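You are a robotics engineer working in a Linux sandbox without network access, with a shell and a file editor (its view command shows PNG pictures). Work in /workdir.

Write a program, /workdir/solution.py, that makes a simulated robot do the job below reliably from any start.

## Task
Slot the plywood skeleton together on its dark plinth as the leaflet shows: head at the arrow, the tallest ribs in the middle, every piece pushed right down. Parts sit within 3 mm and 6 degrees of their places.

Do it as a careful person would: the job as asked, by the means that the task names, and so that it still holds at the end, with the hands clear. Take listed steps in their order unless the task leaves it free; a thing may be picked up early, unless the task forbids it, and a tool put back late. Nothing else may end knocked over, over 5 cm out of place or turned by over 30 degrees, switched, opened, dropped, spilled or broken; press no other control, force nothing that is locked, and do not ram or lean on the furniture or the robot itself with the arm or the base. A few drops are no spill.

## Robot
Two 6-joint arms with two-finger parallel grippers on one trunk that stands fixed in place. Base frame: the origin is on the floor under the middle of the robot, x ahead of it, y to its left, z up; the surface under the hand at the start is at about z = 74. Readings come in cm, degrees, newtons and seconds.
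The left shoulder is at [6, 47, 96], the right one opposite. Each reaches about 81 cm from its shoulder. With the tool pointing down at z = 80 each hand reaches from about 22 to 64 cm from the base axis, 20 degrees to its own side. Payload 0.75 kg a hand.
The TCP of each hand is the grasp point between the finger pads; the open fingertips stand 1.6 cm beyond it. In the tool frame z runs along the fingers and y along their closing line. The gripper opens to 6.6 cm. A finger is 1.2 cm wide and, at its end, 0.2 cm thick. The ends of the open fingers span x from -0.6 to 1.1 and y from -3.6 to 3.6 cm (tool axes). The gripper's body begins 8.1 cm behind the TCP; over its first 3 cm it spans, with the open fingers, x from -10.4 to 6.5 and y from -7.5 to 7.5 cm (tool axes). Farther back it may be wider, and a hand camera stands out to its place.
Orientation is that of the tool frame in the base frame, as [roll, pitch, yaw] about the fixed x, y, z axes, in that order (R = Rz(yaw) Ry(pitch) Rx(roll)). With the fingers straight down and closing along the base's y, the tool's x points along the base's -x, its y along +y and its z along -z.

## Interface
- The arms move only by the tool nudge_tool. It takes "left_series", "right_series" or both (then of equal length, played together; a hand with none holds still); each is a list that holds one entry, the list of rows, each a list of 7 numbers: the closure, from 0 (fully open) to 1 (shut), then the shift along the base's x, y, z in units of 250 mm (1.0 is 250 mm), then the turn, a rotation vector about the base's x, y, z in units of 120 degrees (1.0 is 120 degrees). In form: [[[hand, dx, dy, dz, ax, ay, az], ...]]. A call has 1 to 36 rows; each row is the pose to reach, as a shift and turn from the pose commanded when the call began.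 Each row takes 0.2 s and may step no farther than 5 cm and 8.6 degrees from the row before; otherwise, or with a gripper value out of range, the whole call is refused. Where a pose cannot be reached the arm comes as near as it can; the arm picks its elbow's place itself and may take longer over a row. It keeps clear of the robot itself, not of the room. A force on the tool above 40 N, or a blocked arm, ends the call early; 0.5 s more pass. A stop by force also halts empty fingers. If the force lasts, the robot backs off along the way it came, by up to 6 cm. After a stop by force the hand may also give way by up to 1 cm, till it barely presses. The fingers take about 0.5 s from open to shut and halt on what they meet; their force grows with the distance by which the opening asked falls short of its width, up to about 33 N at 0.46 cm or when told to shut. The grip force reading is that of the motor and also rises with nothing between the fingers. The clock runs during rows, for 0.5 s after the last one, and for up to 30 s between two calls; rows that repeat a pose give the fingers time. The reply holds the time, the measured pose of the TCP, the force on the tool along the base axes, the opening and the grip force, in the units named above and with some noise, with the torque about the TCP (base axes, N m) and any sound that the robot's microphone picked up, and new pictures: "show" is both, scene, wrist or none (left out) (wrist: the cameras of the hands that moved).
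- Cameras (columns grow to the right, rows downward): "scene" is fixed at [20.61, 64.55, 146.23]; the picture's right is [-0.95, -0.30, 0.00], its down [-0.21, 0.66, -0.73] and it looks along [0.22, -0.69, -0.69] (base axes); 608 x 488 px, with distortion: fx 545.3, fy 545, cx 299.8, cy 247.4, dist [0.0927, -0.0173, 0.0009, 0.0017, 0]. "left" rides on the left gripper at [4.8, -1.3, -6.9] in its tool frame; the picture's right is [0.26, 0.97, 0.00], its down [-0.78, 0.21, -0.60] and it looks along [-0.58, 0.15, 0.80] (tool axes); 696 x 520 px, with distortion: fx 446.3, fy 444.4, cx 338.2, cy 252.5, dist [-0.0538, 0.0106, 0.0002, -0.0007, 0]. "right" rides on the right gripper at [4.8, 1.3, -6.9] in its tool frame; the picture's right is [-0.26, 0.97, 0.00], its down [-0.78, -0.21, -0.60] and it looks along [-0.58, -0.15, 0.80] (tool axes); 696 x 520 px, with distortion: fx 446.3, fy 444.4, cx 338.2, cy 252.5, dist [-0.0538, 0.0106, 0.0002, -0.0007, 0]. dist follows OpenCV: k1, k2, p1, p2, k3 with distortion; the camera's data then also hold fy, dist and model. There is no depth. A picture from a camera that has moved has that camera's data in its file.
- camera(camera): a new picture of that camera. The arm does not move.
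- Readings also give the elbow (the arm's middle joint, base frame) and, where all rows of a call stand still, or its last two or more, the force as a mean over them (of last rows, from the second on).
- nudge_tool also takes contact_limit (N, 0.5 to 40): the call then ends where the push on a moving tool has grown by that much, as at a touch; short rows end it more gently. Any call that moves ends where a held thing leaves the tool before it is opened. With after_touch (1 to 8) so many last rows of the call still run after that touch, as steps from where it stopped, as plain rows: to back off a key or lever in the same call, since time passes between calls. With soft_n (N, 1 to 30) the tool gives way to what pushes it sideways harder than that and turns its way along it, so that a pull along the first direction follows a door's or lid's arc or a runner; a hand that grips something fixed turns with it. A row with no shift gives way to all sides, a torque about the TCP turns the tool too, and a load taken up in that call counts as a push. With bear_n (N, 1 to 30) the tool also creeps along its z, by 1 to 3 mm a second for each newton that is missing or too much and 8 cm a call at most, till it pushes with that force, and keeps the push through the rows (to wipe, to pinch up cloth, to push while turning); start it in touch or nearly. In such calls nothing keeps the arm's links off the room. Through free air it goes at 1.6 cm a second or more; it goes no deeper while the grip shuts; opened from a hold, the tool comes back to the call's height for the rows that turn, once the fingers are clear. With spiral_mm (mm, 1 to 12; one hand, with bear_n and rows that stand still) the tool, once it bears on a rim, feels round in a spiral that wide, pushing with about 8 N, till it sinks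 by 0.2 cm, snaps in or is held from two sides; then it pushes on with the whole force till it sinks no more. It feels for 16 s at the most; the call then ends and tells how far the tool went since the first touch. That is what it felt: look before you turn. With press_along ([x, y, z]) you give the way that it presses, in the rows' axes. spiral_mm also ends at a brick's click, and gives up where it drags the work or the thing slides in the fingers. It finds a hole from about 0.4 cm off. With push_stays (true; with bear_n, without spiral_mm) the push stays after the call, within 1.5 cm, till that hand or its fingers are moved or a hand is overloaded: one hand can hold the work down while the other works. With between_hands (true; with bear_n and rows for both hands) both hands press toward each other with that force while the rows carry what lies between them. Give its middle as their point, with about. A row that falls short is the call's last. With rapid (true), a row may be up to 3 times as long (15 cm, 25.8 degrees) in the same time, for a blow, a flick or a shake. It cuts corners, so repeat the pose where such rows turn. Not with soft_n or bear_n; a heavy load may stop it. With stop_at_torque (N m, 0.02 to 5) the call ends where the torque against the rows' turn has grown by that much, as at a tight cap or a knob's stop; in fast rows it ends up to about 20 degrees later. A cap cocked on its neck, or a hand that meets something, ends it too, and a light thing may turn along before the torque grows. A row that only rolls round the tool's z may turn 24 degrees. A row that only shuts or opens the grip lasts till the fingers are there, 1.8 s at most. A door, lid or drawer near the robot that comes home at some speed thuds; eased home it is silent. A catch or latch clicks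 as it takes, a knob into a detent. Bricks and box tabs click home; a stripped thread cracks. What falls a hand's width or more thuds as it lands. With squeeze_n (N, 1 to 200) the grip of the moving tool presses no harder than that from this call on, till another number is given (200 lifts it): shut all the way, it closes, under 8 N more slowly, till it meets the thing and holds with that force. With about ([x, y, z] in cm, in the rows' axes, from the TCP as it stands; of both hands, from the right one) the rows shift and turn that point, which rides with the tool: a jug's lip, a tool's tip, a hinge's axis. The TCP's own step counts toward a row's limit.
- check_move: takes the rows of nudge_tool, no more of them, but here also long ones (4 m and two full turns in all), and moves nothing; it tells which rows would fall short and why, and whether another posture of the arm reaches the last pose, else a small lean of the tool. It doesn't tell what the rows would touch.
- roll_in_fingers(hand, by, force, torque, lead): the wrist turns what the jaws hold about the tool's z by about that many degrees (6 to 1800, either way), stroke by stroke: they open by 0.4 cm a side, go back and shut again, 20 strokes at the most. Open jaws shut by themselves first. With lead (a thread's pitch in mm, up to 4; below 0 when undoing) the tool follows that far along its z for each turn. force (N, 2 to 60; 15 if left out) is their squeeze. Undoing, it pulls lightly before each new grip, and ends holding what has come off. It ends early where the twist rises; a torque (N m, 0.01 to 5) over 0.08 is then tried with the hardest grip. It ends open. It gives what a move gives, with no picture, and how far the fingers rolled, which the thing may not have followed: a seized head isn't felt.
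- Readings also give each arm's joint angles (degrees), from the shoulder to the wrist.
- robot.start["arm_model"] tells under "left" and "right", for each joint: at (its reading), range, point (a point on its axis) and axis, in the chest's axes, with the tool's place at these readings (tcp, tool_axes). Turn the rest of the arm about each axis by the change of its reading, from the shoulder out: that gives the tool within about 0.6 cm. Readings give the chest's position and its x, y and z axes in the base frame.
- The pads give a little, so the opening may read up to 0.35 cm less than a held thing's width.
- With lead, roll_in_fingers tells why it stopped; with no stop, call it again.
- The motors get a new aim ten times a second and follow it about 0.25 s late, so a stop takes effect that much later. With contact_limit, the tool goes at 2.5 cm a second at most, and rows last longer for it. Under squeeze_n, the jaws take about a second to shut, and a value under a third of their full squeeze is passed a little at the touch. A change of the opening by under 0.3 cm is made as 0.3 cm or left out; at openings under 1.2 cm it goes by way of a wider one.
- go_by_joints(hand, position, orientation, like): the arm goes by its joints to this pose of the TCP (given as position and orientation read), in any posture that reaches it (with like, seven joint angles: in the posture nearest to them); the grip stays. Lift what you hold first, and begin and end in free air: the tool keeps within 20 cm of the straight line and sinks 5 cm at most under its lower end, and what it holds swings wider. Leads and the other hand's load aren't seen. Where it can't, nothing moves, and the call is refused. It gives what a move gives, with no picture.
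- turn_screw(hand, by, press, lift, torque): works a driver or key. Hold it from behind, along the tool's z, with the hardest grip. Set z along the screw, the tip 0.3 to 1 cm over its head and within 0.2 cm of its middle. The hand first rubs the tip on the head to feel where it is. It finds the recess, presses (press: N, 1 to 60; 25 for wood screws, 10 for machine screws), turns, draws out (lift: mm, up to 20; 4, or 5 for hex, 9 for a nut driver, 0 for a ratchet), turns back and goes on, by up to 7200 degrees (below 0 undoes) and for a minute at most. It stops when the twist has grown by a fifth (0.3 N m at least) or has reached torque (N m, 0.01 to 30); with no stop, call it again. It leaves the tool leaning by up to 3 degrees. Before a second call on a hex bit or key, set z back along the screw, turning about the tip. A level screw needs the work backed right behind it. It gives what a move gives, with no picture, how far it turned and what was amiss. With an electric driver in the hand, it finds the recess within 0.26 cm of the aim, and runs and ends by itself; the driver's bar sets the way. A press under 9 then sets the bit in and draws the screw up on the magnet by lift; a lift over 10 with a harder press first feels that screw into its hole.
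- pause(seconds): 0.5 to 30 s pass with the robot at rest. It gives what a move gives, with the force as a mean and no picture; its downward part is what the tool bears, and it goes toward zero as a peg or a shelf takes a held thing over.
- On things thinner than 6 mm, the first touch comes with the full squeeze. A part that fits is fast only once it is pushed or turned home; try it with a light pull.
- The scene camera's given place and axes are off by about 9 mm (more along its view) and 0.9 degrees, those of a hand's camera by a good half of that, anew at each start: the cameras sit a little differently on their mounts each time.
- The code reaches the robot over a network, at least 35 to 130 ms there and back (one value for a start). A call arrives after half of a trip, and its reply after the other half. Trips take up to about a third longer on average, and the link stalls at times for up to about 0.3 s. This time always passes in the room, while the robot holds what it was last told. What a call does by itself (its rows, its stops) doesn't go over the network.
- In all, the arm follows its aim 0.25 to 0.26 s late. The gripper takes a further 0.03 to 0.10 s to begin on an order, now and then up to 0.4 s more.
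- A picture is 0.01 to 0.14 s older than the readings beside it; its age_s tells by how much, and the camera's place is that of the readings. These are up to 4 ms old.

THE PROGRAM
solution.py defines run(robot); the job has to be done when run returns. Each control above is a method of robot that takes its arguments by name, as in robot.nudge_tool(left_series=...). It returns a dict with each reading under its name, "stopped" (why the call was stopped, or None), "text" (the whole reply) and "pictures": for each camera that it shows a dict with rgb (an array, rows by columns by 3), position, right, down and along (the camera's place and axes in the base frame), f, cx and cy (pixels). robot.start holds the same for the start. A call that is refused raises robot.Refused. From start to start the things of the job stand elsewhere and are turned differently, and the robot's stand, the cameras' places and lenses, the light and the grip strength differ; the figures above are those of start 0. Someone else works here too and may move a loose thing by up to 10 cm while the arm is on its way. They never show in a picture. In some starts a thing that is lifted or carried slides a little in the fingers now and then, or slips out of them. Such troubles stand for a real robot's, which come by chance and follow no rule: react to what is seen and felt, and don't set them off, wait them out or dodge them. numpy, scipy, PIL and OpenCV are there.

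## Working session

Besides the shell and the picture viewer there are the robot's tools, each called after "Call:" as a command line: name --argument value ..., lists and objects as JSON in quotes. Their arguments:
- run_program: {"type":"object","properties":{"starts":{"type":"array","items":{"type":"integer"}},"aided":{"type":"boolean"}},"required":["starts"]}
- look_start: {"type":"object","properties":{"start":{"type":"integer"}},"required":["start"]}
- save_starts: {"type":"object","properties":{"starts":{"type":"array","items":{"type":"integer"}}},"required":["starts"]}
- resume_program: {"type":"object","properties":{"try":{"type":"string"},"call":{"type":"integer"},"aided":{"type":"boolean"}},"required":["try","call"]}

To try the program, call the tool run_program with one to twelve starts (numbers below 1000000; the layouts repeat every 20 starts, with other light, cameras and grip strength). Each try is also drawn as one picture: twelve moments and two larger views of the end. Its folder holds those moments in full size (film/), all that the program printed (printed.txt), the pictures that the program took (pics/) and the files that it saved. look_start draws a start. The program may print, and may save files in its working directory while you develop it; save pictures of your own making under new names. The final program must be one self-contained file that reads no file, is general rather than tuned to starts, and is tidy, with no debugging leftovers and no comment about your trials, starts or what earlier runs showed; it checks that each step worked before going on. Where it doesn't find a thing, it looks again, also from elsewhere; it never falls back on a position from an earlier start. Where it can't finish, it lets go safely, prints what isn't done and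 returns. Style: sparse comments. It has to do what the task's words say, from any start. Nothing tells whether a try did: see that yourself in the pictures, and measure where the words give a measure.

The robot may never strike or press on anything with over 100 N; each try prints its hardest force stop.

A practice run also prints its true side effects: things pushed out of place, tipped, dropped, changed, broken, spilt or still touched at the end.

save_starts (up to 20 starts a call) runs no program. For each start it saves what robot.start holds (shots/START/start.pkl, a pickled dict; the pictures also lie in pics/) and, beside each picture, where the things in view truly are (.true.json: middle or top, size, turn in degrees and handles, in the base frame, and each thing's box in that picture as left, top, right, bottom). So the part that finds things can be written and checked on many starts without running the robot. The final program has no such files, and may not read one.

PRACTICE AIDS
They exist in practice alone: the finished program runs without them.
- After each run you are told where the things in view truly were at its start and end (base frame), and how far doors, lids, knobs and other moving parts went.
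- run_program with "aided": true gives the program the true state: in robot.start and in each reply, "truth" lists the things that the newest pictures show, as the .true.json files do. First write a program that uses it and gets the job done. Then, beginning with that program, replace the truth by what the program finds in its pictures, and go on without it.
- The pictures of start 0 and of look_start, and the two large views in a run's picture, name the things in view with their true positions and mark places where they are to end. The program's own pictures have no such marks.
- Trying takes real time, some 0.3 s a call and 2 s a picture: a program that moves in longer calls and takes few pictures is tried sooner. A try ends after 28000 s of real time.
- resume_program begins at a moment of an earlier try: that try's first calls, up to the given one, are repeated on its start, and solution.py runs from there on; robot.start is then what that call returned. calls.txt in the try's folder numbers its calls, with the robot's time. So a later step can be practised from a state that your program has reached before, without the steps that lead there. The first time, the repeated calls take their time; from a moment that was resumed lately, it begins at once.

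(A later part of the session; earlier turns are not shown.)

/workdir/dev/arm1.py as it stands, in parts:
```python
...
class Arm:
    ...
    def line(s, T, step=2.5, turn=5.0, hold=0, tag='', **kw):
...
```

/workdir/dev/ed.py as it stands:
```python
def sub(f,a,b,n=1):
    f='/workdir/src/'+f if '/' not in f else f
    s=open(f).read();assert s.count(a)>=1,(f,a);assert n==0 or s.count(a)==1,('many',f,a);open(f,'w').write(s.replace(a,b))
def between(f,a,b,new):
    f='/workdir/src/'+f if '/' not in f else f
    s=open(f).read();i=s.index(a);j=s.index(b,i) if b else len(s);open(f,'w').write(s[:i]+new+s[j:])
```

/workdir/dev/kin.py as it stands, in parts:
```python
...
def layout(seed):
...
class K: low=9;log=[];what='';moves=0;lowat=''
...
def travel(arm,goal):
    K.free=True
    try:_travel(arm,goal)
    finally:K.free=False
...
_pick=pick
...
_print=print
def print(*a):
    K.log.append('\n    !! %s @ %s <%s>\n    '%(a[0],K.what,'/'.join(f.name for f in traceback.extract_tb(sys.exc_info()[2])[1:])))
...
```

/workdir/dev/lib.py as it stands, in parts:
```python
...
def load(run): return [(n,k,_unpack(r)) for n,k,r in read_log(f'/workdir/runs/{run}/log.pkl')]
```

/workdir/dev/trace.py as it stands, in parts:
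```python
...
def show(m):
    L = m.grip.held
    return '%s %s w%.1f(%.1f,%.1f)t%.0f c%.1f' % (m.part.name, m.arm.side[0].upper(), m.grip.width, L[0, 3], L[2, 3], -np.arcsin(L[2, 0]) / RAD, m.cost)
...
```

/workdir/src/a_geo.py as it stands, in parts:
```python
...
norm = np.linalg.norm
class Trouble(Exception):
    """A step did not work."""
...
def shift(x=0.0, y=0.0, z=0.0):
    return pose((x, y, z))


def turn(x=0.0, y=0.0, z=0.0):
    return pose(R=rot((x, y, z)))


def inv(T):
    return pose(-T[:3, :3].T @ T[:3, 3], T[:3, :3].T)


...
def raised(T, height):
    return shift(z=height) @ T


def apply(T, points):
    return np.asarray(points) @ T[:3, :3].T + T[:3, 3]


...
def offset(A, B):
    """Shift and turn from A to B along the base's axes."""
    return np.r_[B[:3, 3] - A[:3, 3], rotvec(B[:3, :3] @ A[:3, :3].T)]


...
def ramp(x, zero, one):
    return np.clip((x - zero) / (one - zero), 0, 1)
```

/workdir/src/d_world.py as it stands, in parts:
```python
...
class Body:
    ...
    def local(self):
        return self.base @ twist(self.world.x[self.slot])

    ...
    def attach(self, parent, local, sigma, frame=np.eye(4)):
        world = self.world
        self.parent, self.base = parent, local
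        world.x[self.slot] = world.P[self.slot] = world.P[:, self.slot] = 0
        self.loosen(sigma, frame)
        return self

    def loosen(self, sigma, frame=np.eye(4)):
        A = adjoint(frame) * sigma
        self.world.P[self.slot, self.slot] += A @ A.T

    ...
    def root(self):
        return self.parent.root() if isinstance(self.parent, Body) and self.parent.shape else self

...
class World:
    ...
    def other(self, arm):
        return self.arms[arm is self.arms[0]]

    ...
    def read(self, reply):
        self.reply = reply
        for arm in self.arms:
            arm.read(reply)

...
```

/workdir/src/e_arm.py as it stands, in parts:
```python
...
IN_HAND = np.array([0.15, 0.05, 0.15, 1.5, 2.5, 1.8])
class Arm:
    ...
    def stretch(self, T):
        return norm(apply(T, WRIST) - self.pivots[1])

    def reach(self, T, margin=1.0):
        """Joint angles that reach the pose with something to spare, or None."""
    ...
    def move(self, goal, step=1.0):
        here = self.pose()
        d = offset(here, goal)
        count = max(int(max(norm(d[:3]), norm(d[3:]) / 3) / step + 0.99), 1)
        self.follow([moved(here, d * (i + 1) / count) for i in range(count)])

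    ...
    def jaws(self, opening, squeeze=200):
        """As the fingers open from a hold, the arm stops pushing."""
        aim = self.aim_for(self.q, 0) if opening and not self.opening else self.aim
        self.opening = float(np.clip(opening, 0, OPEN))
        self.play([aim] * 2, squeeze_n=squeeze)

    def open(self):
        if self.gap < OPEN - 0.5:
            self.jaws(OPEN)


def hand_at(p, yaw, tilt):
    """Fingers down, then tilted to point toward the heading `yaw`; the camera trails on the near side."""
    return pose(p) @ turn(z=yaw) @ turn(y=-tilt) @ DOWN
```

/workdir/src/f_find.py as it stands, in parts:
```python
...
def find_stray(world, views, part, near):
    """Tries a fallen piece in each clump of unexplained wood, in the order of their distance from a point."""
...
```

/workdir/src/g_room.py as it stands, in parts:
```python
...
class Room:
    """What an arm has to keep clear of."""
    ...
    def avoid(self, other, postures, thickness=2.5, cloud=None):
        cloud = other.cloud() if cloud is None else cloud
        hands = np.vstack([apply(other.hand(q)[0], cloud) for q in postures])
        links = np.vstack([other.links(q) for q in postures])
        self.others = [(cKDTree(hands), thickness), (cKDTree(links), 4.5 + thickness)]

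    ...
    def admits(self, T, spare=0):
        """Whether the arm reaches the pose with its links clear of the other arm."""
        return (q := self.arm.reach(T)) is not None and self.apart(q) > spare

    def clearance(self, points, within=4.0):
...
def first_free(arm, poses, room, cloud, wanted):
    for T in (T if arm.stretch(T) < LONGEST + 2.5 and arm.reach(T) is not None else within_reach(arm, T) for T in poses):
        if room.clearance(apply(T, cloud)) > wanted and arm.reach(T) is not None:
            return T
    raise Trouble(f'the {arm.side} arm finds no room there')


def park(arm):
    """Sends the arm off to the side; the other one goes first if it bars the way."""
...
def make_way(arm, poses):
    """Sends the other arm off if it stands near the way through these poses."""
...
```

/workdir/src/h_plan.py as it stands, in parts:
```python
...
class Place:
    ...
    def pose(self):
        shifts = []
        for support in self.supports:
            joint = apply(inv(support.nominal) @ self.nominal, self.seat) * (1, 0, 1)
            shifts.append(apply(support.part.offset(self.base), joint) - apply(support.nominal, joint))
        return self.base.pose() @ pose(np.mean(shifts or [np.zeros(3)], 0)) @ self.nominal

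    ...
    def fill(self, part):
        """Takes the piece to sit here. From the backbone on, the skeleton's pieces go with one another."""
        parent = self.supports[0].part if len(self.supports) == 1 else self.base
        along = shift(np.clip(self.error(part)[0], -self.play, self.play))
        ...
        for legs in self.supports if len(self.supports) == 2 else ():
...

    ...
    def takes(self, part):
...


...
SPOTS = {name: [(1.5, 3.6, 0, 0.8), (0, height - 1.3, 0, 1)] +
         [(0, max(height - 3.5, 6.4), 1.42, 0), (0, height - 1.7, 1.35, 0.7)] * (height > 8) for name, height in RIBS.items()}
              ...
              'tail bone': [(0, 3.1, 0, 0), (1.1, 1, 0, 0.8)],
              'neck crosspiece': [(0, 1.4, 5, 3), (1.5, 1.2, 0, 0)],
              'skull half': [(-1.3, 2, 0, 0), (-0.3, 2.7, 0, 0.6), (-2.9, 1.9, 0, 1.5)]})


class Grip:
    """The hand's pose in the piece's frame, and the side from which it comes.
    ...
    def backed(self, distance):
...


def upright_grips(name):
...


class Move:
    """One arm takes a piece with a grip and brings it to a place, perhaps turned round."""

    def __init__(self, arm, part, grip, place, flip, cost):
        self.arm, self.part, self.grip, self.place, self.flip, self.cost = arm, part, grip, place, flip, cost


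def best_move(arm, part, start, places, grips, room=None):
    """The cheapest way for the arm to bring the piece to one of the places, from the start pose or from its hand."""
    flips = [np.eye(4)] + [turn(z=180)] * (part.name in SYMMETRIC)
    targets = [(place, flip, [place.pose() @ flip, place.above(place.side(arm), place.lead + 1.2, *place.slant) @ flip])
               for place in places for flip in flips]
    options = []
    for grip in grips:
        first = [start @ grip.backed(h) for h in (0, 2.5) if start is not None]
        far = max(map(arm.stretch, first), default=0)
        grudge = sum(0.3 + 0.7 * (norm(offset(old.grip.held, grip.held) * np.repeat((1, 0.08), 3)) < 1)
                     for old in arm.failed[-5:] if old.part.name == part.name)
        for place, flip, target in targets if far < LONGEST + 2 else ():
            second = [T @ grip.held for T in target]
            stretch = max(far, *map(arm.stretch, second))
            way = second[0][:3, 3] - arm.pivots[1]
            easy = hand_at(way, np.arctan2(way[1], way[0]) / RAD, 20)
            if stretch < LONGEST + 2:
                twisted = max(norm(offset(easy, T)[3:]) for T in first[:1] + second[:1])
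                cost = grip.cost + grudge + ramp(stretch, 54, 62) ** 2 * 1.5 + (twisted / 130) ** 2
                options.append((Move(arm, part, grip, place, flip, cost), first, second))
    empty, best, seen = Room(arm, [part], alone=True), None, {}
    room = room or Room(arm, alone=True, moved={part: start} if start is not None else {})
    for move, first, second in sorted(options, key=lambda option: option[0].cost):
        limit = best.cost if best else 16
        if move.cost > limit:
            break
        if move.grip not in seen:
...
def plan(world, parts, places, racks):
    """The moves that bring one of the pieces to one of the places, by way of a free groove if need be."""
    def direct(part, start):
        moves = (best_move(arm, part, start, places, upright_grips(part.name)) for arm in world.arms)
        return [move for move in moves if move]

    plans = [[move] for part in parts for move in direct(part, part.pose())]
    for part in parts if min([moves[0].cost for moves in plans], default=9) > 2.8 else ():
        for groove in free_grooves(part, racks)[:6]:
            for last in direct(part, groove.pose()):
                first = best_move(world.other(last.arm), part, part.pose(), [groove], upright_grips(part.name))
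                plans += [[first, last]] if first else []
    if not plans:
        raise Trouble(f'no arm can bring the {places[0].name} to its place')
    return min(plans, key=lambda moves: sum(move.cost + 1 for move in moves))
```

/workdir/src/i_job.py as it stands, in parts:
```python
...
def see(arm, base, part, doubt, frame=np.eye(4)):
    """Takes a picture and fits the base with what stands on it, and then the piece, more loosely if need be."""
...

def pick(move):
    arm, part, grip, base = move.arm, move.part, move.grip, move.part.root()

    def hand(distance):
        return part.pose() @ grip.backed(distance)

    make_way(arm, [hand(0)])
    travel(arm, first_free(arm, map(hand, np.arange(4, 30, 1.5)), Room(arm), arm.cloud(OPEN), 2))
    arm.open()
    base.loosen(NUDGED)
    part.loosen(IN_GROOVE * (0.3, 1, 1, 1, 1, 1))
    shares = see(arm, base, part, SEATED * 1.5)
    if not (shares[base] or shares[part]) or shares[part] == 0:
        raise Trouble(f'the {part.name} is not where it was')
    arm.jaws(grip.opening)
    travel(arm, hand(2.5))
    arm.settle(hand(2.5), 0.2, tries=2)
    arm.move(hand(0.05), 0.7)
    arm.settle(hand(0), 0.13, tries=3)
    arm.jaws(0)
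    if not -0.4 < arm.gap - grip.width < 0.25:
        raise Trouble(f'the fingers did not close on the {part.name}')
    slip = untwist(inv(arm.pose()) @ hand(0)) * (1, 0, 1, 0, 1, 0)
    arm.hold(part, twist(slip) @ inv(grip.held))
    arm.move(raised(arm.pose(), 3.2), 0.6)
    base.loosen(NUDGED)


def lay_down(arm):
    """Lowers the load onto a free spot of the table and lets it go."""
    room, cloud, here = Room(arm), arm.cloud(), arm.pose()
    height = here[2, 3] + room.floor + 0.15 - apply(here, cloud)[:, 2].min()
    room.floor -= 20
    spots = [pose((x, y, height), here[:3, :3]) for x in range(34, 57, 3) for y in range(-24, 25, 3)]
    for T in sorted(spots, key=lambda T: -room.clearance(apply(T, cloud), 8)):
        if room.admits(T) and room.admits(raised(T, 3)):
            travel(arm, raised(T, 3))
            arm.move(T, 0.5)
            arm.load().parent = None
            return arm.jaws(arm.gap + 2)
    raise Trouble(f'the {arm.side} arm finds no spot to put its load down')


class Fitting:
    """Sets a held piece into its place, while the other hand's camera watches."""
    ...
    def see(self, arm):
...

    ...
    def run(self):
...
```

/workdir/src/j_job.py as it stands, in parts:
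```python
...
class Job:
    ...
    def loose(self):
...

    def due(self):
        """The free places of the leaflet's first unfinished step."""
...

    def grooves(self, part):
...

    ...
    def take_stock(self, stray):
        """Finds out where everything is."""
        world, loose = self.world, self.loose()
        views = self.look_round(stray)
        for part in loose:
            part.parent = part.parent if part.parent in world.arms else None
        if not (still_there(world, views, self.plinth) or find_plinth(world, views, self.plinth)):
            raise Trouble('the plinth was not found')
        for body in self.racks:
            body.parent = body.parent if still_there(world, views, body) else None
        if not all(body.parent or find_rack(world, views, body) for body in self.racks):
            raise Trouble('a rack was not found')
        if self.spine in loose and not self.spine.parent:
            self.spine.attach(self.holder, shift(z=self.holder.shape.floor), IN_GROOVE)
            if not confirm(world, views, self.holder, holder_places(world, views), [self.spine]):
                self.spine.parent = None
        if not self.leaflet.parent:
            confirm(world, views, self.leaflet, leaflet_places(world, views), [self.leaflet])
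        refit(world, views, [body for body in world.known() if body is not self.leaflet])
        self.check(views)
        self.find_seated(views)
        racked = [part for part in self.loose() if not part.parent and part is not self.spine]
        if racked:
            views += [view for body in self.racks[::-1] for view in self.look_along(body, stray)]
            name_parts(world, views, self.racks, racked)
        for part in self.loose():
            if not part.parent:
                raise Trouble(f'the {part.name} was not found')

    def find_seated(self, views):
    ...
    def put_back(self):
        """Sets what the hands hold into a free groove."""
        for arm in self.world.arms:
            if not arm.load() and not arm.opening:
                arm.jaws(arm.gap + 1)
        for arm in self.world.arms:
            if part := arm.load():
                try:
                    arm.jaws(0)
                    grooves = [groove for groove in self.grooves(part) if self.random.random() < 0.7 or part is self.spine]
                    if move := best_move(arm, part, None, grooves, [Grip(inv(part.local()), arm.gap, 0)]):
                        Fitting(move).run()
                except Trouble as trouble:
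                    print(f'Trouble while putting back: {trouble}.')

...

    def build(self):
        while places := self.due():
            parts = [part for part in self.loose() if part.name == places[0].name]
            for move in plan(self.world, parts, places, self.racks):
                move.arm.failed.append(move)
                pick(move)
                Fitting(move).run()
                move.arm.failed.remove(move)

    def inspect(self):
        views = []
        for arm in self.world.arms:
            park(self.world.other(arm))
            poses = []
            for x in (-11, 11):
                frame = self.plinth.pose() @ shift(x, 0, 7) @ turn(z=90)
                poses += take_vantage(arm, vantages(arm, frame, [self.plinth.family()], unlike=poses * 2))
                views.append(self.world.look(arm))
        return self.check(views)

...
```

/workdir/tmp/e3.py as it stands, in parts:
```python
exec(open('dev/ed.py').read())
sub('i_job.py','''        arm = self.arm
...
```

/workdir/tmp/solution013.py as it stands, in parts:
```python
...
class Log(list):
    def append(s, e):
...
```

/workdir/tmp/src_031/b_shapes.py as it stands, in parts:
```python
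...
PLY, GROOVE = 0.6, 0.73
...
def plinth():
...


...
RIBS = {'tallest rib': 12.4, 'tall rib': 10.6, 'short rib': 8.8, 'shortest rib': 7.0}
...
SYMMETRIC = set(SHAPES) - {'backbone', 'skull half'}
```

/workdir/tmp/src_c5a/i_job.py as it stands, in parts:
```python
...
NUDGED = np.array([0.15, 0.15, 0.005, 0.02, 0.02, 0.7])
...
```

```bash
cd /workdir; cat dev/kin.py; cat dev/strays.py; cat dev/mk.sh; cat dev/dump.py; cat dev/trace.py
```

```text
# kinematic dry run on perturbed layouts: kin.py seed [seed...]; layout = seed % 20
exec(open('/workdir/dev/synth.py').read().split("if __name__")[0])
import traceback,os
def layout(seed):
    rnd=np.random.default_rng(seed);w0,pl,racks,parts=synth(seed%20);ho=parts[0].parent
    while True:
        common=shift(rnd.uniform(-1.5,2),rnd.uniform(-3,3))
        Ts=[common@shift(*rnd.uniform(-1,1,2)*(1,2.5))@b.local()@turn(z=rnd.uniform(-4,4)) for b in (pl,ho,*racks)]
        if seed<20: Ts=[b.local() for b in (pl,ho,*racks)];break
        B=(pl,ho,*racks)
        if all(B[i].shape.distance(apply(inv(Ts[i])@Ts[j],np.r_[B[j].shape.points,[p for f,_ in B[j].shape.faces for p in f]]),2)>1.5 for i in range(4) for j in range(4) if i!=j) and min(T[0,3] for T in Ts)>26: break
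    job=Job(w0.robot);w=job.world;Z=np.full(6,.01)
    for b,T,n in zip((job.plinth,job.holder,*job.racks),Ts,(0,0,8,7)):
        if n: b.shape=rack(n)
        b.attach(w.table,T,Z)
    job.leaflet.attach(w.table,Ts[1]@shift(0,4.5)@turn(z=90),Z)
    for p in parts:
        q=next(q for q in job.parts if q.name==p.name and not q.parent)
        q.attach(job.holder if p.name=='backbone' else job.racks[racks.index(p.parent)],p.local(),Z)
    for a in w.arms: w.x[a.errors.start:a.errors.start+6]=rnd.normal(0,1.5,6)
    return job
class K: low=9;log=[];what='';moves=0;lowat=''
def _glide(arm,path):
    K.moves+=1
    if len(path) and K.free:
        room=Room(arm);cloud=arm.cloud();c=min(room.clearance(apply(arm.hand(q)[0],cloud),1) for q in path[1:-1] or path)
        if c<K.low: K.low,K.lowat=c,K.what
    s,wr=arm.chain(arm.q)[2][[1,4]];d0=norm(wr-s)
    for q in path:
        s,wr=arm.chain(q)[2][[1,4]]
        if norm(wr-s)>max(60.2,d0): raise Trouble('fell short')
    arm.q=arm.aim=path[-1];return np.zeros(6)
Arm.glide=_glide;Arm.learn_aim=lambda *a:None;K.free=False
_travel=travel
def travel(arm,goal):
    K.free=True
    try:_travel(arm,goal)
    finally:K.free=False
def _jaws(arm,opening,squeeze=200): arm.opening=float(np.clip(opening,0,OPEN));arm.gap=arm.opening or K.width
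Arm.jaws=_jaws
World.look=lambda w,arm,picture=None,old=World.look: old(w,arm,picture) if picture else arm.view
def see(arm,base,part,*a): return {b:.9 for b in base.family()+[part]}
_pick=pick
def pick(m): K.width=m.grip.width;K.what=m.part.name+' '+show(m);K.log.append(show(m));_pick(m)
def _mortise(f): f.arm.move(f.hand(0.5,0.3,5));f.arm.move(f.hand(0));return True
Fitting.into_mortise=_mortise
def _stock(job,stray):
    K.what='stock';job.look_round(stray)
    for b in job.racks[::-1]: job.look_along(b,stray)
Job.take_stock=_stock;Job.check=lambda *a:[]
_tv=take_vantage
def take_vantage(arm,poses):
    r=_tv(arm,poses)
    if not r: K.log.append('NOVANTAGE(%d)'%len(poses))
    return r
_print=print
def print(*a):
    K.log.append('\n    !! %s @ %s <%s>\n    '%(a[0],K.what,'/'.join(f.name for f in traceback.extract_tb(sys.exc_info()[2])[1:])))
if __name__=='__main__':
  TRIES=3
  for seed in map(int,sys.argv[1:]):
    t0=time.time();K.log=[];K.low=9;job=layout(seed);undone=job.work();job.leave()
    bad=undone or any('!!' in x or 'NOV' in x for x in K.log)
    _print(seed,'%.0fs'%(time.time()-t0),'FAIL' if undone else 'ok','picks',sum('=' in x and '!!' not in x for x in K.log),'low %.2f %s'%(K.low,K.lowat),' '.join(x for x in K.log if '!!' in x or 'NOV' in x or os.environ.get('V')),flush=True)
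exec(open('/workdir/dev/state.py').read())
ims=[]
_w=weigh
def weigh(w,v,p):
    r=_w(w,v,p)
    if VERB and r[0]>.75*r[1]: T=p.pose();print('      ',apply(T,(0,0,p.shape.height/2)),T[:3,1],T[:3,2],r)
    return r
_sp=stray_poses
def stray_poses(wood,cells,shape):
    if VERB: print('   clump',len(cells),cells.mean(0),np.ptp(cells,axis=0))
    return _sp(wood,cells,shape)
for arg in sys.argv[1:]:
    run,n=arg.split(':');n=int(n);VERB=0
    S=read_states(run);nm=[s['n'] for s in S if s['tag']=='name' and s['n']>n][0];st=[s['n'] for s in S if s['tag']=='stock' and s['n']<nm][-1]
    job,_=state(run,nm,'name');w=job.world;views=views_of(job,st+1,nm)
    racked=[p for p in job.loose() if not p.parent and p is not job.spine]
    name_parts(w,views,job.racks,racked)
    for part in job.loose():
        if part.parent: continue
        t0=time.time();VERB=int(os.environ.get('V',0));mid=np.array([0,0,part.shape.height/2])
        ok=find_stray(w,views,part,job.plinth.local()[:3,3])
        print(run,part.name,len(views),'found',ok,'%.1fs'%(time.time()-t0));VERB=0
        if ok:
            T=part.pose();bv=best_views(w,views,part.shape,T,6);print('  =>',apply(T,mid),T[:3,1],T[:3,2],'vote',weigh(w,bv,part))
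            for v in recalled(w,bv[:3]):
                im=overlay(w,v);u=v.size-1-v.pixels(apply(inv(v.arm.camera.pose())@T,mid));x,y=np.clip(u-150,0,v.size-300).astype(int);ims.append(im[y:y+300,x:x+300])
    _cache.clear()
sheet(ims,'/workdir/tmp/a.png',6,.8)
#!/bin/sh
cd /workdir; cat src/[a-y]_*.py dev/rec.py dev/dump.py dev/trace.py > solution.py; for x in "$@"; do echo "$x" >> solution.py; done; python -m py_compile solution.py

ARMSTATE = ('aim', 'aim_doubt', 'opening', 'mount_found', 'q')
def _every(job): w = job.world; return w.bodies + [w.table] + w.arms + [a.camera for a in w.arms]
def _dump(job, f, tag):
    w = job.world; every = _every(job); m = Dbg.move
    pickle.dump(dict(n=len(w.robot.log) - 1, tag=tag, x=w.x, P=w.P if tag != 'see' else w.P.astype(np.float32),
                     links=[(None if b.parent is None else every.index(b.parent), b.base, len(getattr(b.shape, 'grooves', []))) for b in w.bodies],
                     seated=[None if p.part is None else w.bodies.index(p.part) for p in job.places], arms=[{k: getattr(a, k) for k in ARMSTATE} for a in w.arms],
                     move=m and (w.bodies.index(m.part), m.arm.side)), f); f.flush()
def read_states(run):
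    out = []
    with open(f'/workdir/runs/{run}/states.pkl', 'rb') as f:
        try:
            while True: out.append(pickle.load(f))
        except EOFError: return out
def _restore(job, S, reply):
    w = job.world; every = _every(job)
    for b, (par, base, g) in zip(w.bodies, S['links']):
        b.parent, b.base = None if par is None else every[par], base
        if b.name == 'rack': b.shape = rack(g)
    for a, d in zip(w.arms, S['arms']): a.__dict__.update(d)
    w.read(reply)
    w.x = S['x'].copy(); P = S['P'].astype(float); e, V = np.linalg.eigh((P + P.T) / 2); w.P = (V * np.maximum(e, 0)) @ V.T
    for p, i in zip(job.places, S['seated']): p.part = None if i is None else w.bodies[i]
    job.held = S['move'] and w.bodies[S['move'][0]]


# ---- dev tracing
LOG = open('trace.txt', 'w', buffering=1) if os.getcwd() != '/workdir' else open('/workdir/tmp/trace.txt', 'w', buffering=1)
SEE = 'see' if os.getcwd() != '/workdir' else '/workdir/tmp/see'
os.makedirs(SEE, exist_ok=True)
_sf = open('states.pkl' if os.getcwd() != '/workdir' else os.devnull, 'wb')
class Dbg: move = None; n = 0; job = None; skip = 0; tries = []; hook = None; last = 0
def F(v, k=2): return ' '.join('%.*f' % (k, x) for x in np.ravel(v))
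def E6(e): return F(e[:3] * 10, 1) + ' |' + F(e[3:], 1)
def note(*a):
    w = Dbg.job.world
    LOG.write(' '.join(map(str, ('%d %.0fs' % (len(w.robot.log) - 1, w.reply['time_s']), *a))) + '\n')
_print = print
def print(*a):
    _print(len(Dbg.job.world.robot.log) - 1, *a); note('PRINT', *a)
    if sys.exc_info()[0]: traceback.print_exc(file=LOG)
def _overlay(world, view, point=None):
    scene = world.known(); world.draw(view, scene); C = inv(view.arm.camera.pose())
    im = (255 * (view.rgb / 255.) ** .75).astype(np.uint8)
    for i, b in enumerate(scene):
        M = C @ b.pose(); P = view.samples(b.shape, M, i, 5)[0]
        for x, y in np.round(view.pixels(apply(M, P))).astype(int): im[y, x] = (0, 255, 255) if b.shape.colour == 'wood' else (255, 0, 255)
    return im[::-1, ::-1, ::-1]
def wrap(cls, name=None):
    def deco(f):
        if name is None: old = globals()[cls]; globals()[cls] = lambda *a, **k: f(old, *a, **k)
        else: old = getattr(cls, name); setattr(cls, name, lambda *a, **k: f(old, *a, **k))
    return deco
AB = lambda n: {'tallest rib': 'A', 'tall rib': 'B', 'short rib': 'C', 'shortest rib': 'D'}.get(n, n[0])
def show(m):
    L = m.grip.held
    return '%s %s w%.1f(%.1f,%.1f)t%.0f c%.1f' % (m.part.name, m.arm.side[0].upper(), m.grip.width, L[0, 3], L[2, 3], -np.arcsin(L[2, 0]) / RAD, m.cost)
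def _doubt(w, part, base, seat):
    H = adjoint(shift(*-seat)) @ w.relative(part, base); return np.sqrt(np.diag(H @ w.P @ H.T))
@wrap(Job, '__init__')
def _(old, job, robot):
    Dbg.job = job; old(job, robot)
    if RESUME:
        S = [s for s in read_states(RESUME[0]) if s['n'] == RESUME[1] and s['tag'] != 'see'][0]
        _restore(job, S, robot.now); Dbg.skip = 2 * (S['tag'] == 'plan')
@wrap('see')
def _(old, arm, base, *more):
    job = Dbg.job; _dump(job, _sf, 'see'); s = old(arm, base, *more); m = Dbg.move; n = len(job.world.robot.log) - 1
    cv2.imwrite('%s/%04d.jpg' % (SEE, n), _overlay(job.world, arm.view), [1, 88])
    e = ''
    if m and m.place and base is m.place.base and (m.part.root() is base or m.part.parent is m.arm): e = ' err ' + E6(m.place.error(m.part)) + (' sunk %.1f' % (10 * (inv(m.place.pose()) @ base.pose() @ m.place.nominal)[2, 3]) if m.place.overhangs else '') + ' sd ' + F(_doubt(job.world, m.part, base, m.place.seat)[:3] * 10, 1) + ' base ' + F(base.local()[:2, 3]) + ' %.1f' % heading(base.local())
    note(' see', arm.side[0], ''.join('-' if v is None else 'X' if v == 0 else str(min(int(v * 10), 9)) for v in s.values()) + e)
    return s
@wrap('pick')
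def _(old, m, *a):
    Dbg.move = None; note('PICK', show(m)); old(m, *a); note(' gap %.2f' % m.arm.gap, E6(untwist(m.part.local() @ m.grip.held)))
    if Dbg.hook: Dbg.hook(m)
@wrap('plan')
def _(old, *a): Dbg.move = None; _dump(Dbg.job, _sf, 'plan'); return old(*a)
@wrap(Job, 'put_back')
def _(old, job):
    if Dbg.skip: Dbg.skip -= 1; return
    Dbg.move = None
    if any(a.load() for a in job.world.arms) or Dbg.last != len(job.world.robot.log): _dump(job, _sf, 'stow'); note('STOW')
    Dbg.last = len(job.world.robot.log); old(job)
@wrap(Job, 'take_stock')
def _(old, job, stray):
    if Dbg.skip: Dbg.skip -= 1; return
    Dbg.move = None; _dump(job, _sf, 'stock'); note('STOCK'); old(job, stray)
    note(' racks', [''.join(AB(p.name) + ('' if p.name[:2] != 'sk' else '+-'[int((job.plinth.pose()[:3, 1] @ p.pose()[:3, 0]) < 0)]) for p in sorted((p for p in job.parts if p.parent is r), key=lambda p: abs(p.pose()[1, 3] - job.plinth.pose()[1, 3]))) for r in job.racks], [a.mount_found for a in job.world.arms])
@wrap('name_parts')
def _(old, world, views, racks, parts):
    _dump(Dbg.job, _sf, 'name'); votes, table = old(world, views, racks, parts); names = np.array([p.name for p in parts])
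    r, c = linear_sum_assignment(-votes.T); base = votes.T[r, c].sum(); m = []
    for g, k in zip(r, c):
        V = votes.copy(); V[names == names[k], g] = -999; a, b = linear_sum_assignment(-V.T); m.append(base - V.T[a, b].sum())
    note(' names views', len(views), 'margin', np.sort(m)[:3].astype(int), 'least', np.sort(votes.T[r, c])[:3].astype(int))
@wrap(Job, 'check')
def _(old, job, views):
    _dump(job, _sf, 'check'); f = old(job, views); P = [p for p in job.places if p.part]
    if P:
        E = np.array([untwist(about(-p.seat, inv(job.plinth.pose() @ p.nominal) @ p.part.pose())) for p in P]); note('CHECK faults', [p.name for p in f], 'worst', E6(abs(E).max(0)), 'at', abs(E).argmax(0))
        for i, v in enumerate(recalled(job.world, views)): cv2.imwrite('%s/%04d.jpg' % (SEE, 9000 + i), _overlay(job.world, v), [1, 88])
    return f
@wrap(Fitting, 'run')
def _(old, f):
    m = Dbg.move = f.move; note('PUT', m.place.base.name, F(m.place.nominal[:2, 3], 1)); Dbg.tries.append([AB(m.part.name), 0]); old(f)
@wrap(Fitting, 'hover')
def _(old, f): Dbg.tries[-1][1] += 1; old(f)
@wrap(Fitting, 'lower')
def _(old, f, lift, *a):
    if lift == 1.75 and f.error()[2] < 1.6: Dbg.tries[-1][0] += "'"
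    old(f, lift, *a)
@wrap('find_at')
def _(old, world, views, part, *a):
    r = old(world, views, part, *a); note(' find_at', part.name, r); return r
@wrap(Arm, 'glide')
def _(old, arm, path, *a, **k):
    ways = old(arm, path, *a, **k); m = Dbg.move
    if m and m.place and m.arm is arm and m.part.parent is arm:
        note('  mv%d lag %s q %s -> %s' % (len(path), F(offset(arm.hand(path[-1])[0], arm.pose())[:3] * 10, 1), F(arm.q - path[-1], 1), E6(m.place.error(m.part))))
    return ways
@wrap('take_vantage')
def _(old, arm, poses):
    r = old(arm, poses)
    if not r: note(' vantage none of', len(poses)); return r
    C = r[0] @ arm.camera.local(); d = (C @ turn(z=-90) @ turn(y=7))[:3, 2]; m = Dbg.move
    note(' vantage yaw %.0f dip %.0f dist %.0f of %d' % (np.arctan2(d[1], d[0]) / RAD, -np.arcsin(d[2]) / RAD, norm(C[:3, 3] - m.place.pose()[:3, 3]) if m else 0, len(poses))); return r
_run = run
def run(robot):
    t = time.time(); now = robot.start
    robot = Recorder(robot, *(REPLAY or (RESUME and (f'/workdir/runs/{RESUME[0]}/log.pkl', RESUME[1]))))
    if RESUME:
        for e in robot.old[1:]: robot.log.append(e)
        robot.now = next(e[2] for e in robot.old[::-1] if 'left_position' in e[2])
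    try: _run(robot)
    except Exception: _print(traceback.format_exc().splitlines()[-1]); traceback.print_exc(file=LOG)
    finally: _print('real %.0f cpu %.0f' % (time.time() - t, time.process_time()), ' '.join('%s%d' % tuple(x) for x in Dbg.tries))
import sys
REPLAY = RESUME = ()
```

```bash
cd /workdir; cp -r src tmp/src_032b; cat > tmp/e1.py <<'EOF'
exec(open('dev/ed.py').read())
H='src/h_plan.py'
sub(H,"""              'neck crosspiece': [(0, 1.4, 5, 3), (1.5, 1.2, 0, 0)],
              'skull half': [(-1.3, 2, 0, 0), (-0.3, 2.7, 0, 0.6), (-2.9, 1.9, 0, 1.5)]})
""","""              'neck crosspiece': [(0, 1.4, 5, 3), (1.5, 1.2, 0, 0), (0, 2, 0, 3)],
              'skull half': [(-1.3, 2, 0, 0), (-0.3, 2.7, 0, 0.6), (-2.9, 1.9, 0, 1.5), (0.9, 2, 0, 3)]})
# Spots to pinch a lying piece across its edges: the same, and the slope of the closing line.
PINCHES = {name: [(0, 1.8, 5.6, 0.3, 0), (0, min(height - 1, 6.4), 1.42, 0, 0)] for name, height in RIBS.items()}
PINCHES.update({'pair of legs': [(3.25, 2.35, 1.5, 0, 6), (2.1, 4.4, 2.3, 1, 55)],
                'backbone': [(x, 1.8, 3.6, abs(x) / 6, 90) for x in (0, 2, -2, 4, -4)],
                'tail bone': [(0, 1.3, 4.2, 0, 0), (0.15, 1.45, 3.4, 1, -37)],
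                'neck crosspiece': [(0, 1.7, 5, 0, 0)],
                'skull half': [(-1.05, 1.76, 3.52, 0, 90)]})
""")
sub(H,"""class Move:
""","""def loose_grips(name):
    \"\"\"Grips from all sides. A pinch reaches a little past the far face, so that the tips come down on the table.\"\"\"
    spots = [(*spot, 0) for spot in SPOTS[name] if not spot[2]] + PINCHES[name]
    for (x, z, width, cost, slope), yaw, tilt in itertools.product(spots, (0, 180), range(-180, 180, 15)):
        for side in (1, -1) if name in SYMMETRIC and x else (1,):
            held = shift(side * x, 0, z) @ turn(y=-side * slope) @ hand_at((0, 0, 0), yaw + 90 * (width > 0), tilt)
            held[1, 3] = np.sign(held[1, 2]) * (0.55 - 0.5 * abs(held[1, 0])) * (width > 0)
            yield Grip(held, width or PLY, min(cost, 1), away=-held[:3, 2])


class Move:
""")
sub(H,"""def best_move(arm,""","""def grudge(arm, part, grip):
    \"\"\"A cost for what this arm has lately tried in vain.\"\"\"
    return sum(0.3 + 0.7 * (norm(offset(old.grip.held, grip.held) * np.repeat((1, 0.08), 3)) < 1)
               for old in arm.failed[-5:] if old.part.name == part.name)


def best_move(arm,""")
sub(H,"""        far = max(map(arm.stretch, first), default=0)
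        grudge = sum(0.3 + 0.7 * (norm(offset(old.grip.held, grip.held) * np.repeat((1, 0.08), 3)) < 1)
                     for old in arm.failed[-5:] if old.part.name == part.name)
""","""        far, basic = max(map(arm.stretch, first), default=0), grip.cost + grudge(arm, part, grip)
""")
sub(H,"cost = grip.cost + grudge + ramp","cost = basic + ramp")
sub(H,"""    if not plans:
        raise Trouble(f'no arm can bring the {places[0].name} to its place')
    return min(plans, key=lambda moves: sum(move.cost + 1 for move in moves))
""","""    return min(plans, key=lambda moves: sum(move.cost + 1 for move in moves), default=[])


def ways_to_lift(part):
    \"\"\"The moves by which an arm can pick up a fallen piece, the cheapest first.\"\"\"
    moves = []
    for arm in part.world.arms:
        room = Room(arm, alone=True)
        for grip in loose_grips(part.name):
            poses = [part.pose() @ grip.backed(h) for h in (0.7, 2.5, 5)]
            if (steep := -poses[0][2, 2]) > 0.55 and all(map(room.admits, poses)):
                free = min(room.clearance(apply(T, arm.cloud(grip.opening)), 0.4) for T in poses)
                cost = grip.cost + grudge(arm, part, grip) + 4 * (1.4 - steep - free) + ramp(arm.stretch(poses[1]), 54, 62)
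                moves += [Move(arm, part, grip, None, None, cost)] * int(free > 0.12)
    return sorted(moves, key=lambda move: move.cost)


def best_offer(giver, part, local, choices):
    \"\"\"A pose in which to hold the piece out, and the other arm's move from there to one of the choices of places.\"\"\"
    taker, random = giver.world.other(giver), np.random.default_rng(len(giver.failed))
    offers = [hand_at(random.normal((36, 0, 99), (3, 4, 2)), -giver.sign * yaw, tilt) @ turn(z=roll)
              for yaw, tilt, roll in random.uniform((20, 15, -180), (140, 75, 180), (500, 3))]
    offers.sort(key=lambda T: (T @ local)[:3, 2] @ (0, giver.sign, -1.2))
    own, hand, found = Room(giver, [part], alone=True), giver.cloud(loaded=False), []
    cloud = np.r_[hand, apply(local, part.shape.points)]
    offers = (T for T in offers if own.clearance(apply(T, cloud)) > 3 and own.admits(T) and own.admits(T @ shift(z=-5)))
    offers = list(itertools.islice(offers, 40))
    for places in choices:
        for T in offers if not found else ():
            room = Room(taker, alone=True, moved={part: T @ local})
            room.avoid(giver, [giver.reach(T)], 0.6, hand)
            if len(found) < 8 and (move := best_move(taker, part, T @ local, places, upright_grips(part.name), room)):
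                found.append((T, move))
    return min(found, key=lambda offer: offer[1].cost, default=None)
""")
EOF
python tmp/e1.py; cat dev/synth.py | head -40
```

```text
exec(open('/workdir/dev/lib.py').read())
import json
ORDER=[['pair of legs','shortest rib','tall rib','short rib','skull half','shortest rib','tail bone','tallest rib'],['pair of legs','neck crosspiece','tallest rib','tail bone','short rib','tall rib','skull half']]
def synth(n):
    class Rb: start=pickle.load(open(f'/workdir/shots/{n}/start.pkl','rb'))
    w=World(Rb);T={}
    for f in glob.glob(f'/workdir/shots/{n}/pics/*.true.json'):
        d=json.load(open(f))
        for t in (d if isinstance(d,list) else d.get('things',d.get('truth'))): T[(t['name'],tuple(t['centre']))]=t
    T=list(T.values());get=lambda n:[t for t in T if t['name']==n];Z=np.full(6,.01)
    on=lambda t,yaw:shift(*t['centre'][:2])@turn(z=yaw)
    t=get('dark plinth')[0];pl=w.add('plinth',plinth()).attach(w.table,on(t,t['yaw']),Z)
    t=get('backbone')[0];ho=w.add('holder',holder()).attach(w.table,on(t,t['yaw'])@shift(-1.2),Z);parts=[w.add('backbone',SHAPES['backbone']).attach(ho,shift(z=1.2),Z)]
    w.add('leaflet',leaflet()).attach(w.table,ho.local()@shift(0,4.5)@turn(z=90),Z)
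    racks=[]
    for t,names,s in zip(sorted(get('pair of legs'),key=lambda t:-t['centre'][1]),ORDER,(1,-1)):
        r=w.add('rack',rack(len(names))).attach(w.table,on(t,t['yaw']+90)@shift(0,s*(len(names)-1)*1.8),Z);racks.append(r)
        for nm,y in zip(names,r.shape.grooves[::s]): parts.append(w.add(nm,SHAPES[nm]).attach(r,shift(1.15*(nm=='skull half'),y,.5),Z))
    for a in w.arms: w.look(a,Rb.start['pictures'][a.side])
    return w,pl,racks,parts
def show(m):
    L=m.grip.local;return '%s%s(%.1f,%.1f)t%.0f%s=%.1f'%(m.arm.side[0].upper(),'e' if m.grip.width>.7 else 'f',abs(L[0,3]),L[2,3],-np.arcsin(L[2,0])/RAD,'l%.0f'%(np.arcsin(L[1,2])/RAD) if abs(L[1,2])>.01 and m.grip.width<.7 else '',m.cost)
if __name__=='__main__':
  for n in map(int,sys.argv[1:]):
    w,pl,racks,parts=synth(n);out=[];t0=time.time()
    for step in leaflet_steps(pl):
        while free:=[p for p in step if not p.part]:
            cand=[p for p in parts if p.name==free[0].name and p.root() is not pl]
            try: ms=plan(w,cand,free,racks)
            except Trouble as e: out.append('FAIL');m=Move(None,cand[0],None,free[0],None,0)
            else: out.append('>'.join(map(show,ms)));m=ms[-1]
            m.place.part=m.part.attach(pl,m.place.nominal,np.full(6,.01))
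    print(n,'%.0fs'%(time.time()-t0),' '.join(out[2:]).replace('(0.0,','(').replace('f(','('),flush=True)
```

```bash
cd /workdir; cat > tmp/e2.py <<'EOF'
exec(open('dev/ed.py').read())
I='src/i_job.py';J='src/j_job.py'
sub(I,"""def pick(move):
    arm, part,""","""def grasp(move):
    arm, part,""")
sub(I,"""    make_way(arm, [hand(0)])
    travel(arm, first_free(arm, map(hand""","""    travel(arm, first_free(arm, map(hand""")
sub(I,"""    arm.move(raised(arm.pose(), 3.2), 0.6)
    base.loosen(NUDGED)
""","""

def pick(move):
    base = move.part.root()
    make_way(move.arm, [move.part.pose() @ move.grip.local])
    grasp(move)
    move.arm.move(raised(move.arm.pose(), 3.2), 0.6)
    base.loosen(NUDGED)


def hand_over(giver, choices):
    \"\"\"Passes the load to the other hand; gives that hand's move to one of the places.\"\"\"
    part = giver.load()
    part.loosen(IN_HAND * 2, inv(part.local()))
    see(giver, part, part, IN_HAND * 3, inv(part.local()))
    if not (offer := best_offer(giver, part, part.local(), choices)):
        raise Trouble(f'the {part.name} cannot be handed over')
    T, move = offer
    make_way(giver, [T])
    travel(giver, T)
    grasp(move)
    giver.jaws(giver.gap + 1.3)
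    giver.move(giver.pose() @ shift(z=-5), 0.7)
    return move
""")
sub(J,"""        for part in self.loose():
            if not part.parent:
                raise Trouble(f'the {part.name} was not found')
""","""        for part in self.loose() * 2:
            if not part.parent and find_stray(world, views, part, self.plinth.local()[:3, 3]):
                for place in self.due():
                    if place.name == part.name and place.takes(part):
                        place.fill(part)
        for part in self.loose():
            if not part.parent:
                raise Trouble(f'the {part.name} was not found')
""")
sub(J,"""                    if move := best_move(arm, part, None, grooves, [Grip(inv(part.local()), arm.gap, 0)]):
                        Fitting(move).run()
""","""                    move = best_move(arm, part, None, grooves, [Grip(inv(part.local()), arm.gap, 0)])
                    Fitting(move or hand_over(arm, [self.grooves(part)[:4]])).run()
""")
between(J,"    def build(self):","    def inspect(self):","""    def retrieve(self, part, places):
        \"\"\"Picks up a fallen piece as it lies, so that the other hand can take it by a proper grip.\"\"\"
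        choices = [places, self.grooves(part)[:4]]
        for move in ways_to_lift(part)[:12]:
            if best_offer(move.arm, part, inv(move.grip.held), choices, 1):
                move.arm.failed.append(move)
                pick(move)
                return Fitting(hand_over(move.arm, choices)).run()
        raise Trouble(f'no arm can pick up the {part.name} as it lies')

    def build(self):
        while places := self.due():
            parts = [part for part in self.loose() if part.name == places[0].name]
            fallen = [part for part in parts if part.parent is self.world.table]
            moves = plan(self.world, fallen or parts, places, self.racks)
            if fallen and not moves:
                self.retrieve(fallen[0], places)
            elif not moves:
                raise Trouble(f'no arm can bring the {places[0].name} to its place')
            for move in moves:
                move.arm.failed.append(move)
                pick(move)
                Fitting(move).run()
                move.arm.failed.remove(move)

""")
sub(J,"""                lay_down(arm)
""","""                lay_down(arm)
                raise Trouble(f'the {arm.side} arm had to lay its piece down')
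""")
H='src/h_plan.py'
sub(H,"def best_offer(giver, part, local, choices):","def best_offer(giver, part, local, choices, enough=8):")
sub(H,"len(found) < 8 and","len(found) < enough and")
EOF
python tmp/e2.py; sed -n '/def retrieve/,/def inspect/p' src/j_job.py; cat dev/lib.py | head -20
cat > dev/kin2.py <<'EOF'
# dry run of the recovery: a due piece lies somewhere
exec(open('/workdir/dev/kin.py').read().split("if __name__")[0])
_grasp=grasp
def grasp(m): K.width=m.grip.width;_grasp(m)
def pick(m): K.what=m.part.name+' '+show(m);K.log.append(show(m));_pick(m)
_bo=best_offer
def best_offer(*a):
    t=time.time();r=_bo(*a);K.log.append('offer(%.0fs %s)'%(time.time()-t,r and show(r[1])+'>'+r[1].place.base.name));return r
class Done(Exception): pass
for seed in map(int,sys.argv[1:]):
    t0=time.time();K.log=[];K.low=9;job=layout(seed);w=job.world;rnd=np.random.default_rng(seed+5)
    k=[0,2,3,5,7,9,11,13,14,15,1,12][seed%12];Z=np.full(6,.01)
    for place in job.places[:k]:
        place.part=next(p for p in job.loose() if p.name==place.name).attach(job.plinth,place.nominal,Z)
    part=next(p for p in job.loose() if p.name==job.places[k].name);part.parent=None
    for a in w.arms: park(a)
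    room=Room(w.arms[0],alone=True);room.floor=0;mode=['flat','flat','flat','down'][seed//12%4]
    while True:
        T=shift(rnd.uniform(28,62),rnd.uniform(-30,30))@turn(z=rnd.uniform(-180,180))@(shift(z=.3)@turn(x=90*rnd.choice((1,-1)))@shift(z=-part.shape.height/2) if mode=='flat' else turn(y=rnd.choice((180,0))))
        if mode!='flat': T=raised(T,-apply(T,part.shape.points)[:,2].min())
        if room.clearance(apply(w.table.pose()@T,part.shape.points))>.3: break
    part.attach(w.table,T,Z);n=len([p for p in job.places if p.part]);due=job.due
    job.due=lambda:due() if part in job.loose() else []
    try: job.build();ok='ok'
    except Trouble as e: ok='FAIL';print(str(e))
    _print(seed,part.name,mode,T[:2,3].round(0),'%.0fs'%(time.time()-t0),ok,'low %.2f'%K.low,' '.join(K.log),flush=True)
EOF
(timeout 550 python dev/kin2.py $(seq 0 11) > tmp/k1.txt 2>&1 &  timeout 550 python dev/kin2.py $(seq 12 23) > tmp/k2.txt 2>&1; wait); cat tmp/k1.txt tmp/k2.txt
```

```text
    def retrieve(self, part, places):
        """Picks up a fallen piece as it lies, so that the other hand can take it by a proper grip."""
        choices = [places, self.grooves(part)[:4]]
        for move in ways_to_lift(part)[:12]:
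            if best_offer(move.arm, part, inv(move.grip.held), choices, 1):
                move.arm.failed.append(move)
                pick(move)
                return Fitting(hand_over(move.arm, choices)).run()
        raise Trouble(f'no arm can pick up the {part.name} as it lies')

    def build(self):
        while places := self.due():
            parts = [part for part in self.loose() if part.name == places[0].name]
            fallen = [part for part in parts if part.parent is self.world.table]
            moves = plan(self.world, fallen or parts, places, self.racks)
            if fallen and not moves:
                self.retrieve(fallen[0], places)
            elif not moves:
                raise Trouble(f'no arm can bring the {places[0].name} to its place')
            for move in moves:
                move.arm.failed.append(move)
                pick(move)
                Fitting(move).run()
                move.arm.failed.remove(move)

    def inspect(self):
import glob,pickle,sys,time
exec(''.join(open(f).read() for f in sorted(glob.glob('/workdir/src/[a-y]_*.py'))),globals())
sys.path.insert(0,'/workdir/dev')
from sheet import sheet
np.set_printoptions(precision=2,suppress=True,linewidth=170)
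def overlay(world,view,scale=1.0,crop=None,bodies=None,gamma=.75):
    scene=world.known();world.draw(view,scene);C=inv(view.arm.camera.pose())
    im=cv2.resize((255*(view.rgb/255.)**gamma).astype(np.uint8),None,fx=scale,fy=scale,interpolation=cv2.INTER_CUBIC if scale>1 else cv2.INTER_AREA);U=[]
    for i,b in enumerate(scene):
        M=C@b.pose();P=view.samples(b.shape,M,i,3/min(scale,1))[0];u=view.pixels(apply(M,P))
        for x,y in np.round((u+.5)*scale-.5).astype(int): im[y,x]=(0,255,255) if b.shape.colour=='wood' else (255,0,255)
        if crop is not None and b in crop:U.append(u*scale)
    if U and len(np.vstack(U)):
        U=np.vstack(U);a=np.maximum(U.min(0)-30,0).astype(int);b=(U.max(0)+30).astype(int);im=im[a[1]:b[1],a[0]:b[0]]
    return np.ascontiguousarray(im[::-1,::-1])
exec(open('/workdir/dev/rec.py').read(),globals())
def load(run): return [(n,k,_unpack(r)) for n,k,r in read_log(f'/workdir/runs/{run}/log.pkl')]
Traceback (most recent call last):
  File "/workdir/dev/kin2.py", line 2, in <module>
    exec(open('/workdir/dev/kin.py').read().split("if __name__")[0])
    ~~~~^^^^^^^^^^^^^^^^^^^^^^^^^^^^^^^^^^^^^^^^^^^^^^^^^^^^^^^^^^^^
  File "<string>", line 2
    exec(open('/workdir/dev/synth.py').read().split("
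                                                    ^
SyntaxError: unterminated string literal (detected at line 2)
Traceback (most recent call last):
  File "/workdir/dev/kin2.py", line 2, in <module>
    exec(open('/workdir/dev/kin.py').read().split("if __name__")[0])
    ~~~~^^^^^^^^^^^^^^^^^^^^^^^^^^^^^^^^^^^^^^^^^^^^^^^^^^^^^^^^^^^^
  File "<string>", line 2
    exec(open('/workdir/dev/synth.py').read().split("
                                                    ^
SyntaxError: unterminated string literal (detected at line 2)
```

```bash
cd /workdir; sed -i 's|read().split("if __name__")\[0\])$|read().rsplit("if __name__",1)[0])|' dev/kin2.py
(timeout 550 python dev/kin2.py $(seq 0 11) > tmp/k1.txt 2>&1 &  timeout 550 python dev/kin2.py $(seq 12 23) > tmp/k2.txt 2>&1; wait); cat tmp/k1.txt tmp/k2.txt
```

```text
0 pair of legs flat [56. 15.] 4s ok low -1.56 offer(1s Rf(0.0,4.2)t0=0.3>plinth) Le(3.2,2.4)t84=0.1 offer(1s Rf(0.0,4.2)t0=0.1>plinth)
1 backbone flat [ 57. -32.] 18s ok low -1.29 offer(1s Lf(4.0,2.0)t-20l10=5.5>plinth) Re(0.0,1.8)t-0=-0.0 offer(7s Lf(4.0,2.0)t20l5=2.4>plinth)
2 tallest rib flat [55. 25.] 5s ok low -1.65 offer(1s Re(0.0,8.9)t30=1.3>plinth) Le(0.0,6.4)t90=-0.0 offer(1s Re(0.0,8.9)t30=0.9>plinth)
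3 tall rib flat [34. 27.] 5s ok low -0.90 offer(1s Re(0.0,7.1)t25=0.9>plinth) Le(0.0,6.4)t90=-0.0 offer(1s Re(0.0,8.9)t25=1.4>plinth)
4 short rib flat [ 60. -16.] 2s FAIL low 9.00 
    !! no arm can pick up the short rib as it lies @ tall rib Le(0.0,6.4)t90=-0.0 <build/retrieve>
    
5 shortest rib flat [ 42. -21.] 16s FAIL low 1.00 offer(1s Lf(0.0,5.7)t25=6.7>plinth) Re(0.0,6.0)t-75=0.1 offer(10s None) 
    !! the shortest rib cannot be handed over @ shortest rib Re(0.0,6.0)t-75=0.1 <build/retrieve/hand_over>
    
6 tail bone flat [47. 10.] 14s FAIL low 1.00 offer(0s Rf(0.0,3.1)t10=1.3>plinth) Le(0.1,1.4)t-50=1.1 offer(10s None) 
    !! the tail bone cannot be handed over @ tail bone Le(0.1,1.4)t-50=1.1 <build/retrieve/hand_over>
    
7 neck crosspiece flat [38. 26.] 12s ok low 0.05 offer(2s Rf(1.5,1.2)t0=0.9>rack) Le(0.0,1.7)t-90=0.0 offer(3s Rf(0.0,2.0)t0=3.3>rack) Rf(1.5,1.2)t0=0.8 Lf(1.5,1.2)t0=0.9
8 skull half flat [ 56. -23.] 10s ok low -1.21 offer(2s Lf(2.9,1.9)t35=4.1>plinth) Re(1.1,1.8)t-0=-0.0 offer(5s Lf(2.9,1.9)t55=5.1>plinth)
9 skull half flat [52.  3.] 14s ok low -0.92 offer(3s Rf(2.9,1.9)t20=2.6>rack) Le(1.1,1.8)t0=0.7 offer(4s Rf(2.9,1.9)t20=2.3>rack) Lf(1.3,2.0)t35=2.5
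10 pair of legs flat [54. 21.] 3s ok low -1.55 offer(1s Rf(0.0,4.2)t0=0.4>plinth) Le(3.2,2.4)t-84=-0.0 offer(1s Rf(0.0,4.2)t0=0.1>plinth)
11 tail bone flat [ 48. -30.] 8s ok low -0.64 offer(1s Lf(0.0,3.1)t5=0.3>rack) Re(0.0,1.3)t-90=-0.0 offer(2s Lf(0.0,3.1)t0=0.2>rack) Rf(0.0,3.1)t5=2.4
12 pair of legs flat [ 58. -24.] 4s ok low -1.56 offer(0s Lf(0.0,4.2)t0=0.2>plinth) Re(3.2,2.4)t-84=-0.0 offer(1s Lf(0.0,4.2)t0=0.2>plinth)
13 backbone flat [ 58. -28.] 12s ok low -0.80 offer(1s Lf(4.0,2.0)t10=2.1>plinth) Re(0.0,1.8)t0=0.2 offer(4s Lf(4.0,2.0)t15=1.7>plinth)
14 tallest rib flat [52. 19.] 5s ok low -1.64 offer(1s Re(0.0,8.9)t20=0.5>plinth) Le(0.0,6.4)t-90=0.0 offer(1s Re(0.0,8.9)t25=0.5>plinth)
15 tall rib flat [60.  7.] 3s FAIL low 9.00 
    !! no arm can pick up the tall rib as it lies @ tallest rib Le(0.0,6.4)t-90=0.0 <build/retrieve>
    
16 short rib flat [51. 33.] 22s FAIL low 1.00 offer(1s Re(0.0,6.4)t10=0.2>plinth) Le(0.0,6.4)t-90=-0.0 offer(18s None) 
    !! the short rib cannot be handed over @ short rib Le(0.0,6.4)t-90=-0.0 <build/retrieve/hand_over>
    
17 shortest rib flat [ 42. -21.] 10s ok low -1.46 offer(1s Lf(1.5,3.6)t25=2.0>plinth) Re(0.0,1.8)t-90=0.3 offer(3s Lf(1.5,3.6)t25=1.9>plinth)
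18 tail bone flat [52. 21.] 13s FAIL low 1.00 offer(1s Rf(0.0,3.1)t10=1.4>plinth) Le(0.1,1.4)t-50=1.1 offer(10s None) 
    !! the tail bone cannot be handed over @ tail bone Le(0.1,1.4)t-50=1.1 <build/retrieve/hand_over>
    
19 neck crosspiece flat [42. 28.] 13s ok low 0.07 offer(1s Rf(0.0,2.0)t30=8.4>plinth) Le(0.0,1.7)t90=-0.0 offer(7s Rf(0.0,2.0)t0=3.2>rack) Lf(1.5,1.2)t5=1.2
20 skull half flat [ 57. -23.] 9s ok low -1.21 offer(2s Lf(2.9,1.9)t35=3.9>plinth) Re(1.1,1.8)t-0=0.1 offer(3s Lf(2.9,1.9)t55=4.8>plinth)
21 skull half flat [40. 26.] 6s ok low -1.53 offer(1s Rf(0.9,2.0)t35=9.1>plinth) Le(1.1,1.8)t0=-0.0 offer(1s Rf(0.9,2.0)t-35=7.4>plinth)
22 pair of legs flat [60. 14.] 4s ok low -1.58 offer(0s Rf(1.8,4.2)t10=0.9>plinth) Le(3.2,2.4)t-74=0.8 offer(1s Rf(0.0,4.2)t10=0.4>plinth)
23 tail bone flat [59. 23.] 7s ok low -0.85 offer(1s Rf(0.0,3.1)t10=2.4>plinth) Le(0.0,1.3)t75=0.1 offer(1s Rf(0.0,3.1)t10=2.4>plinth)
```

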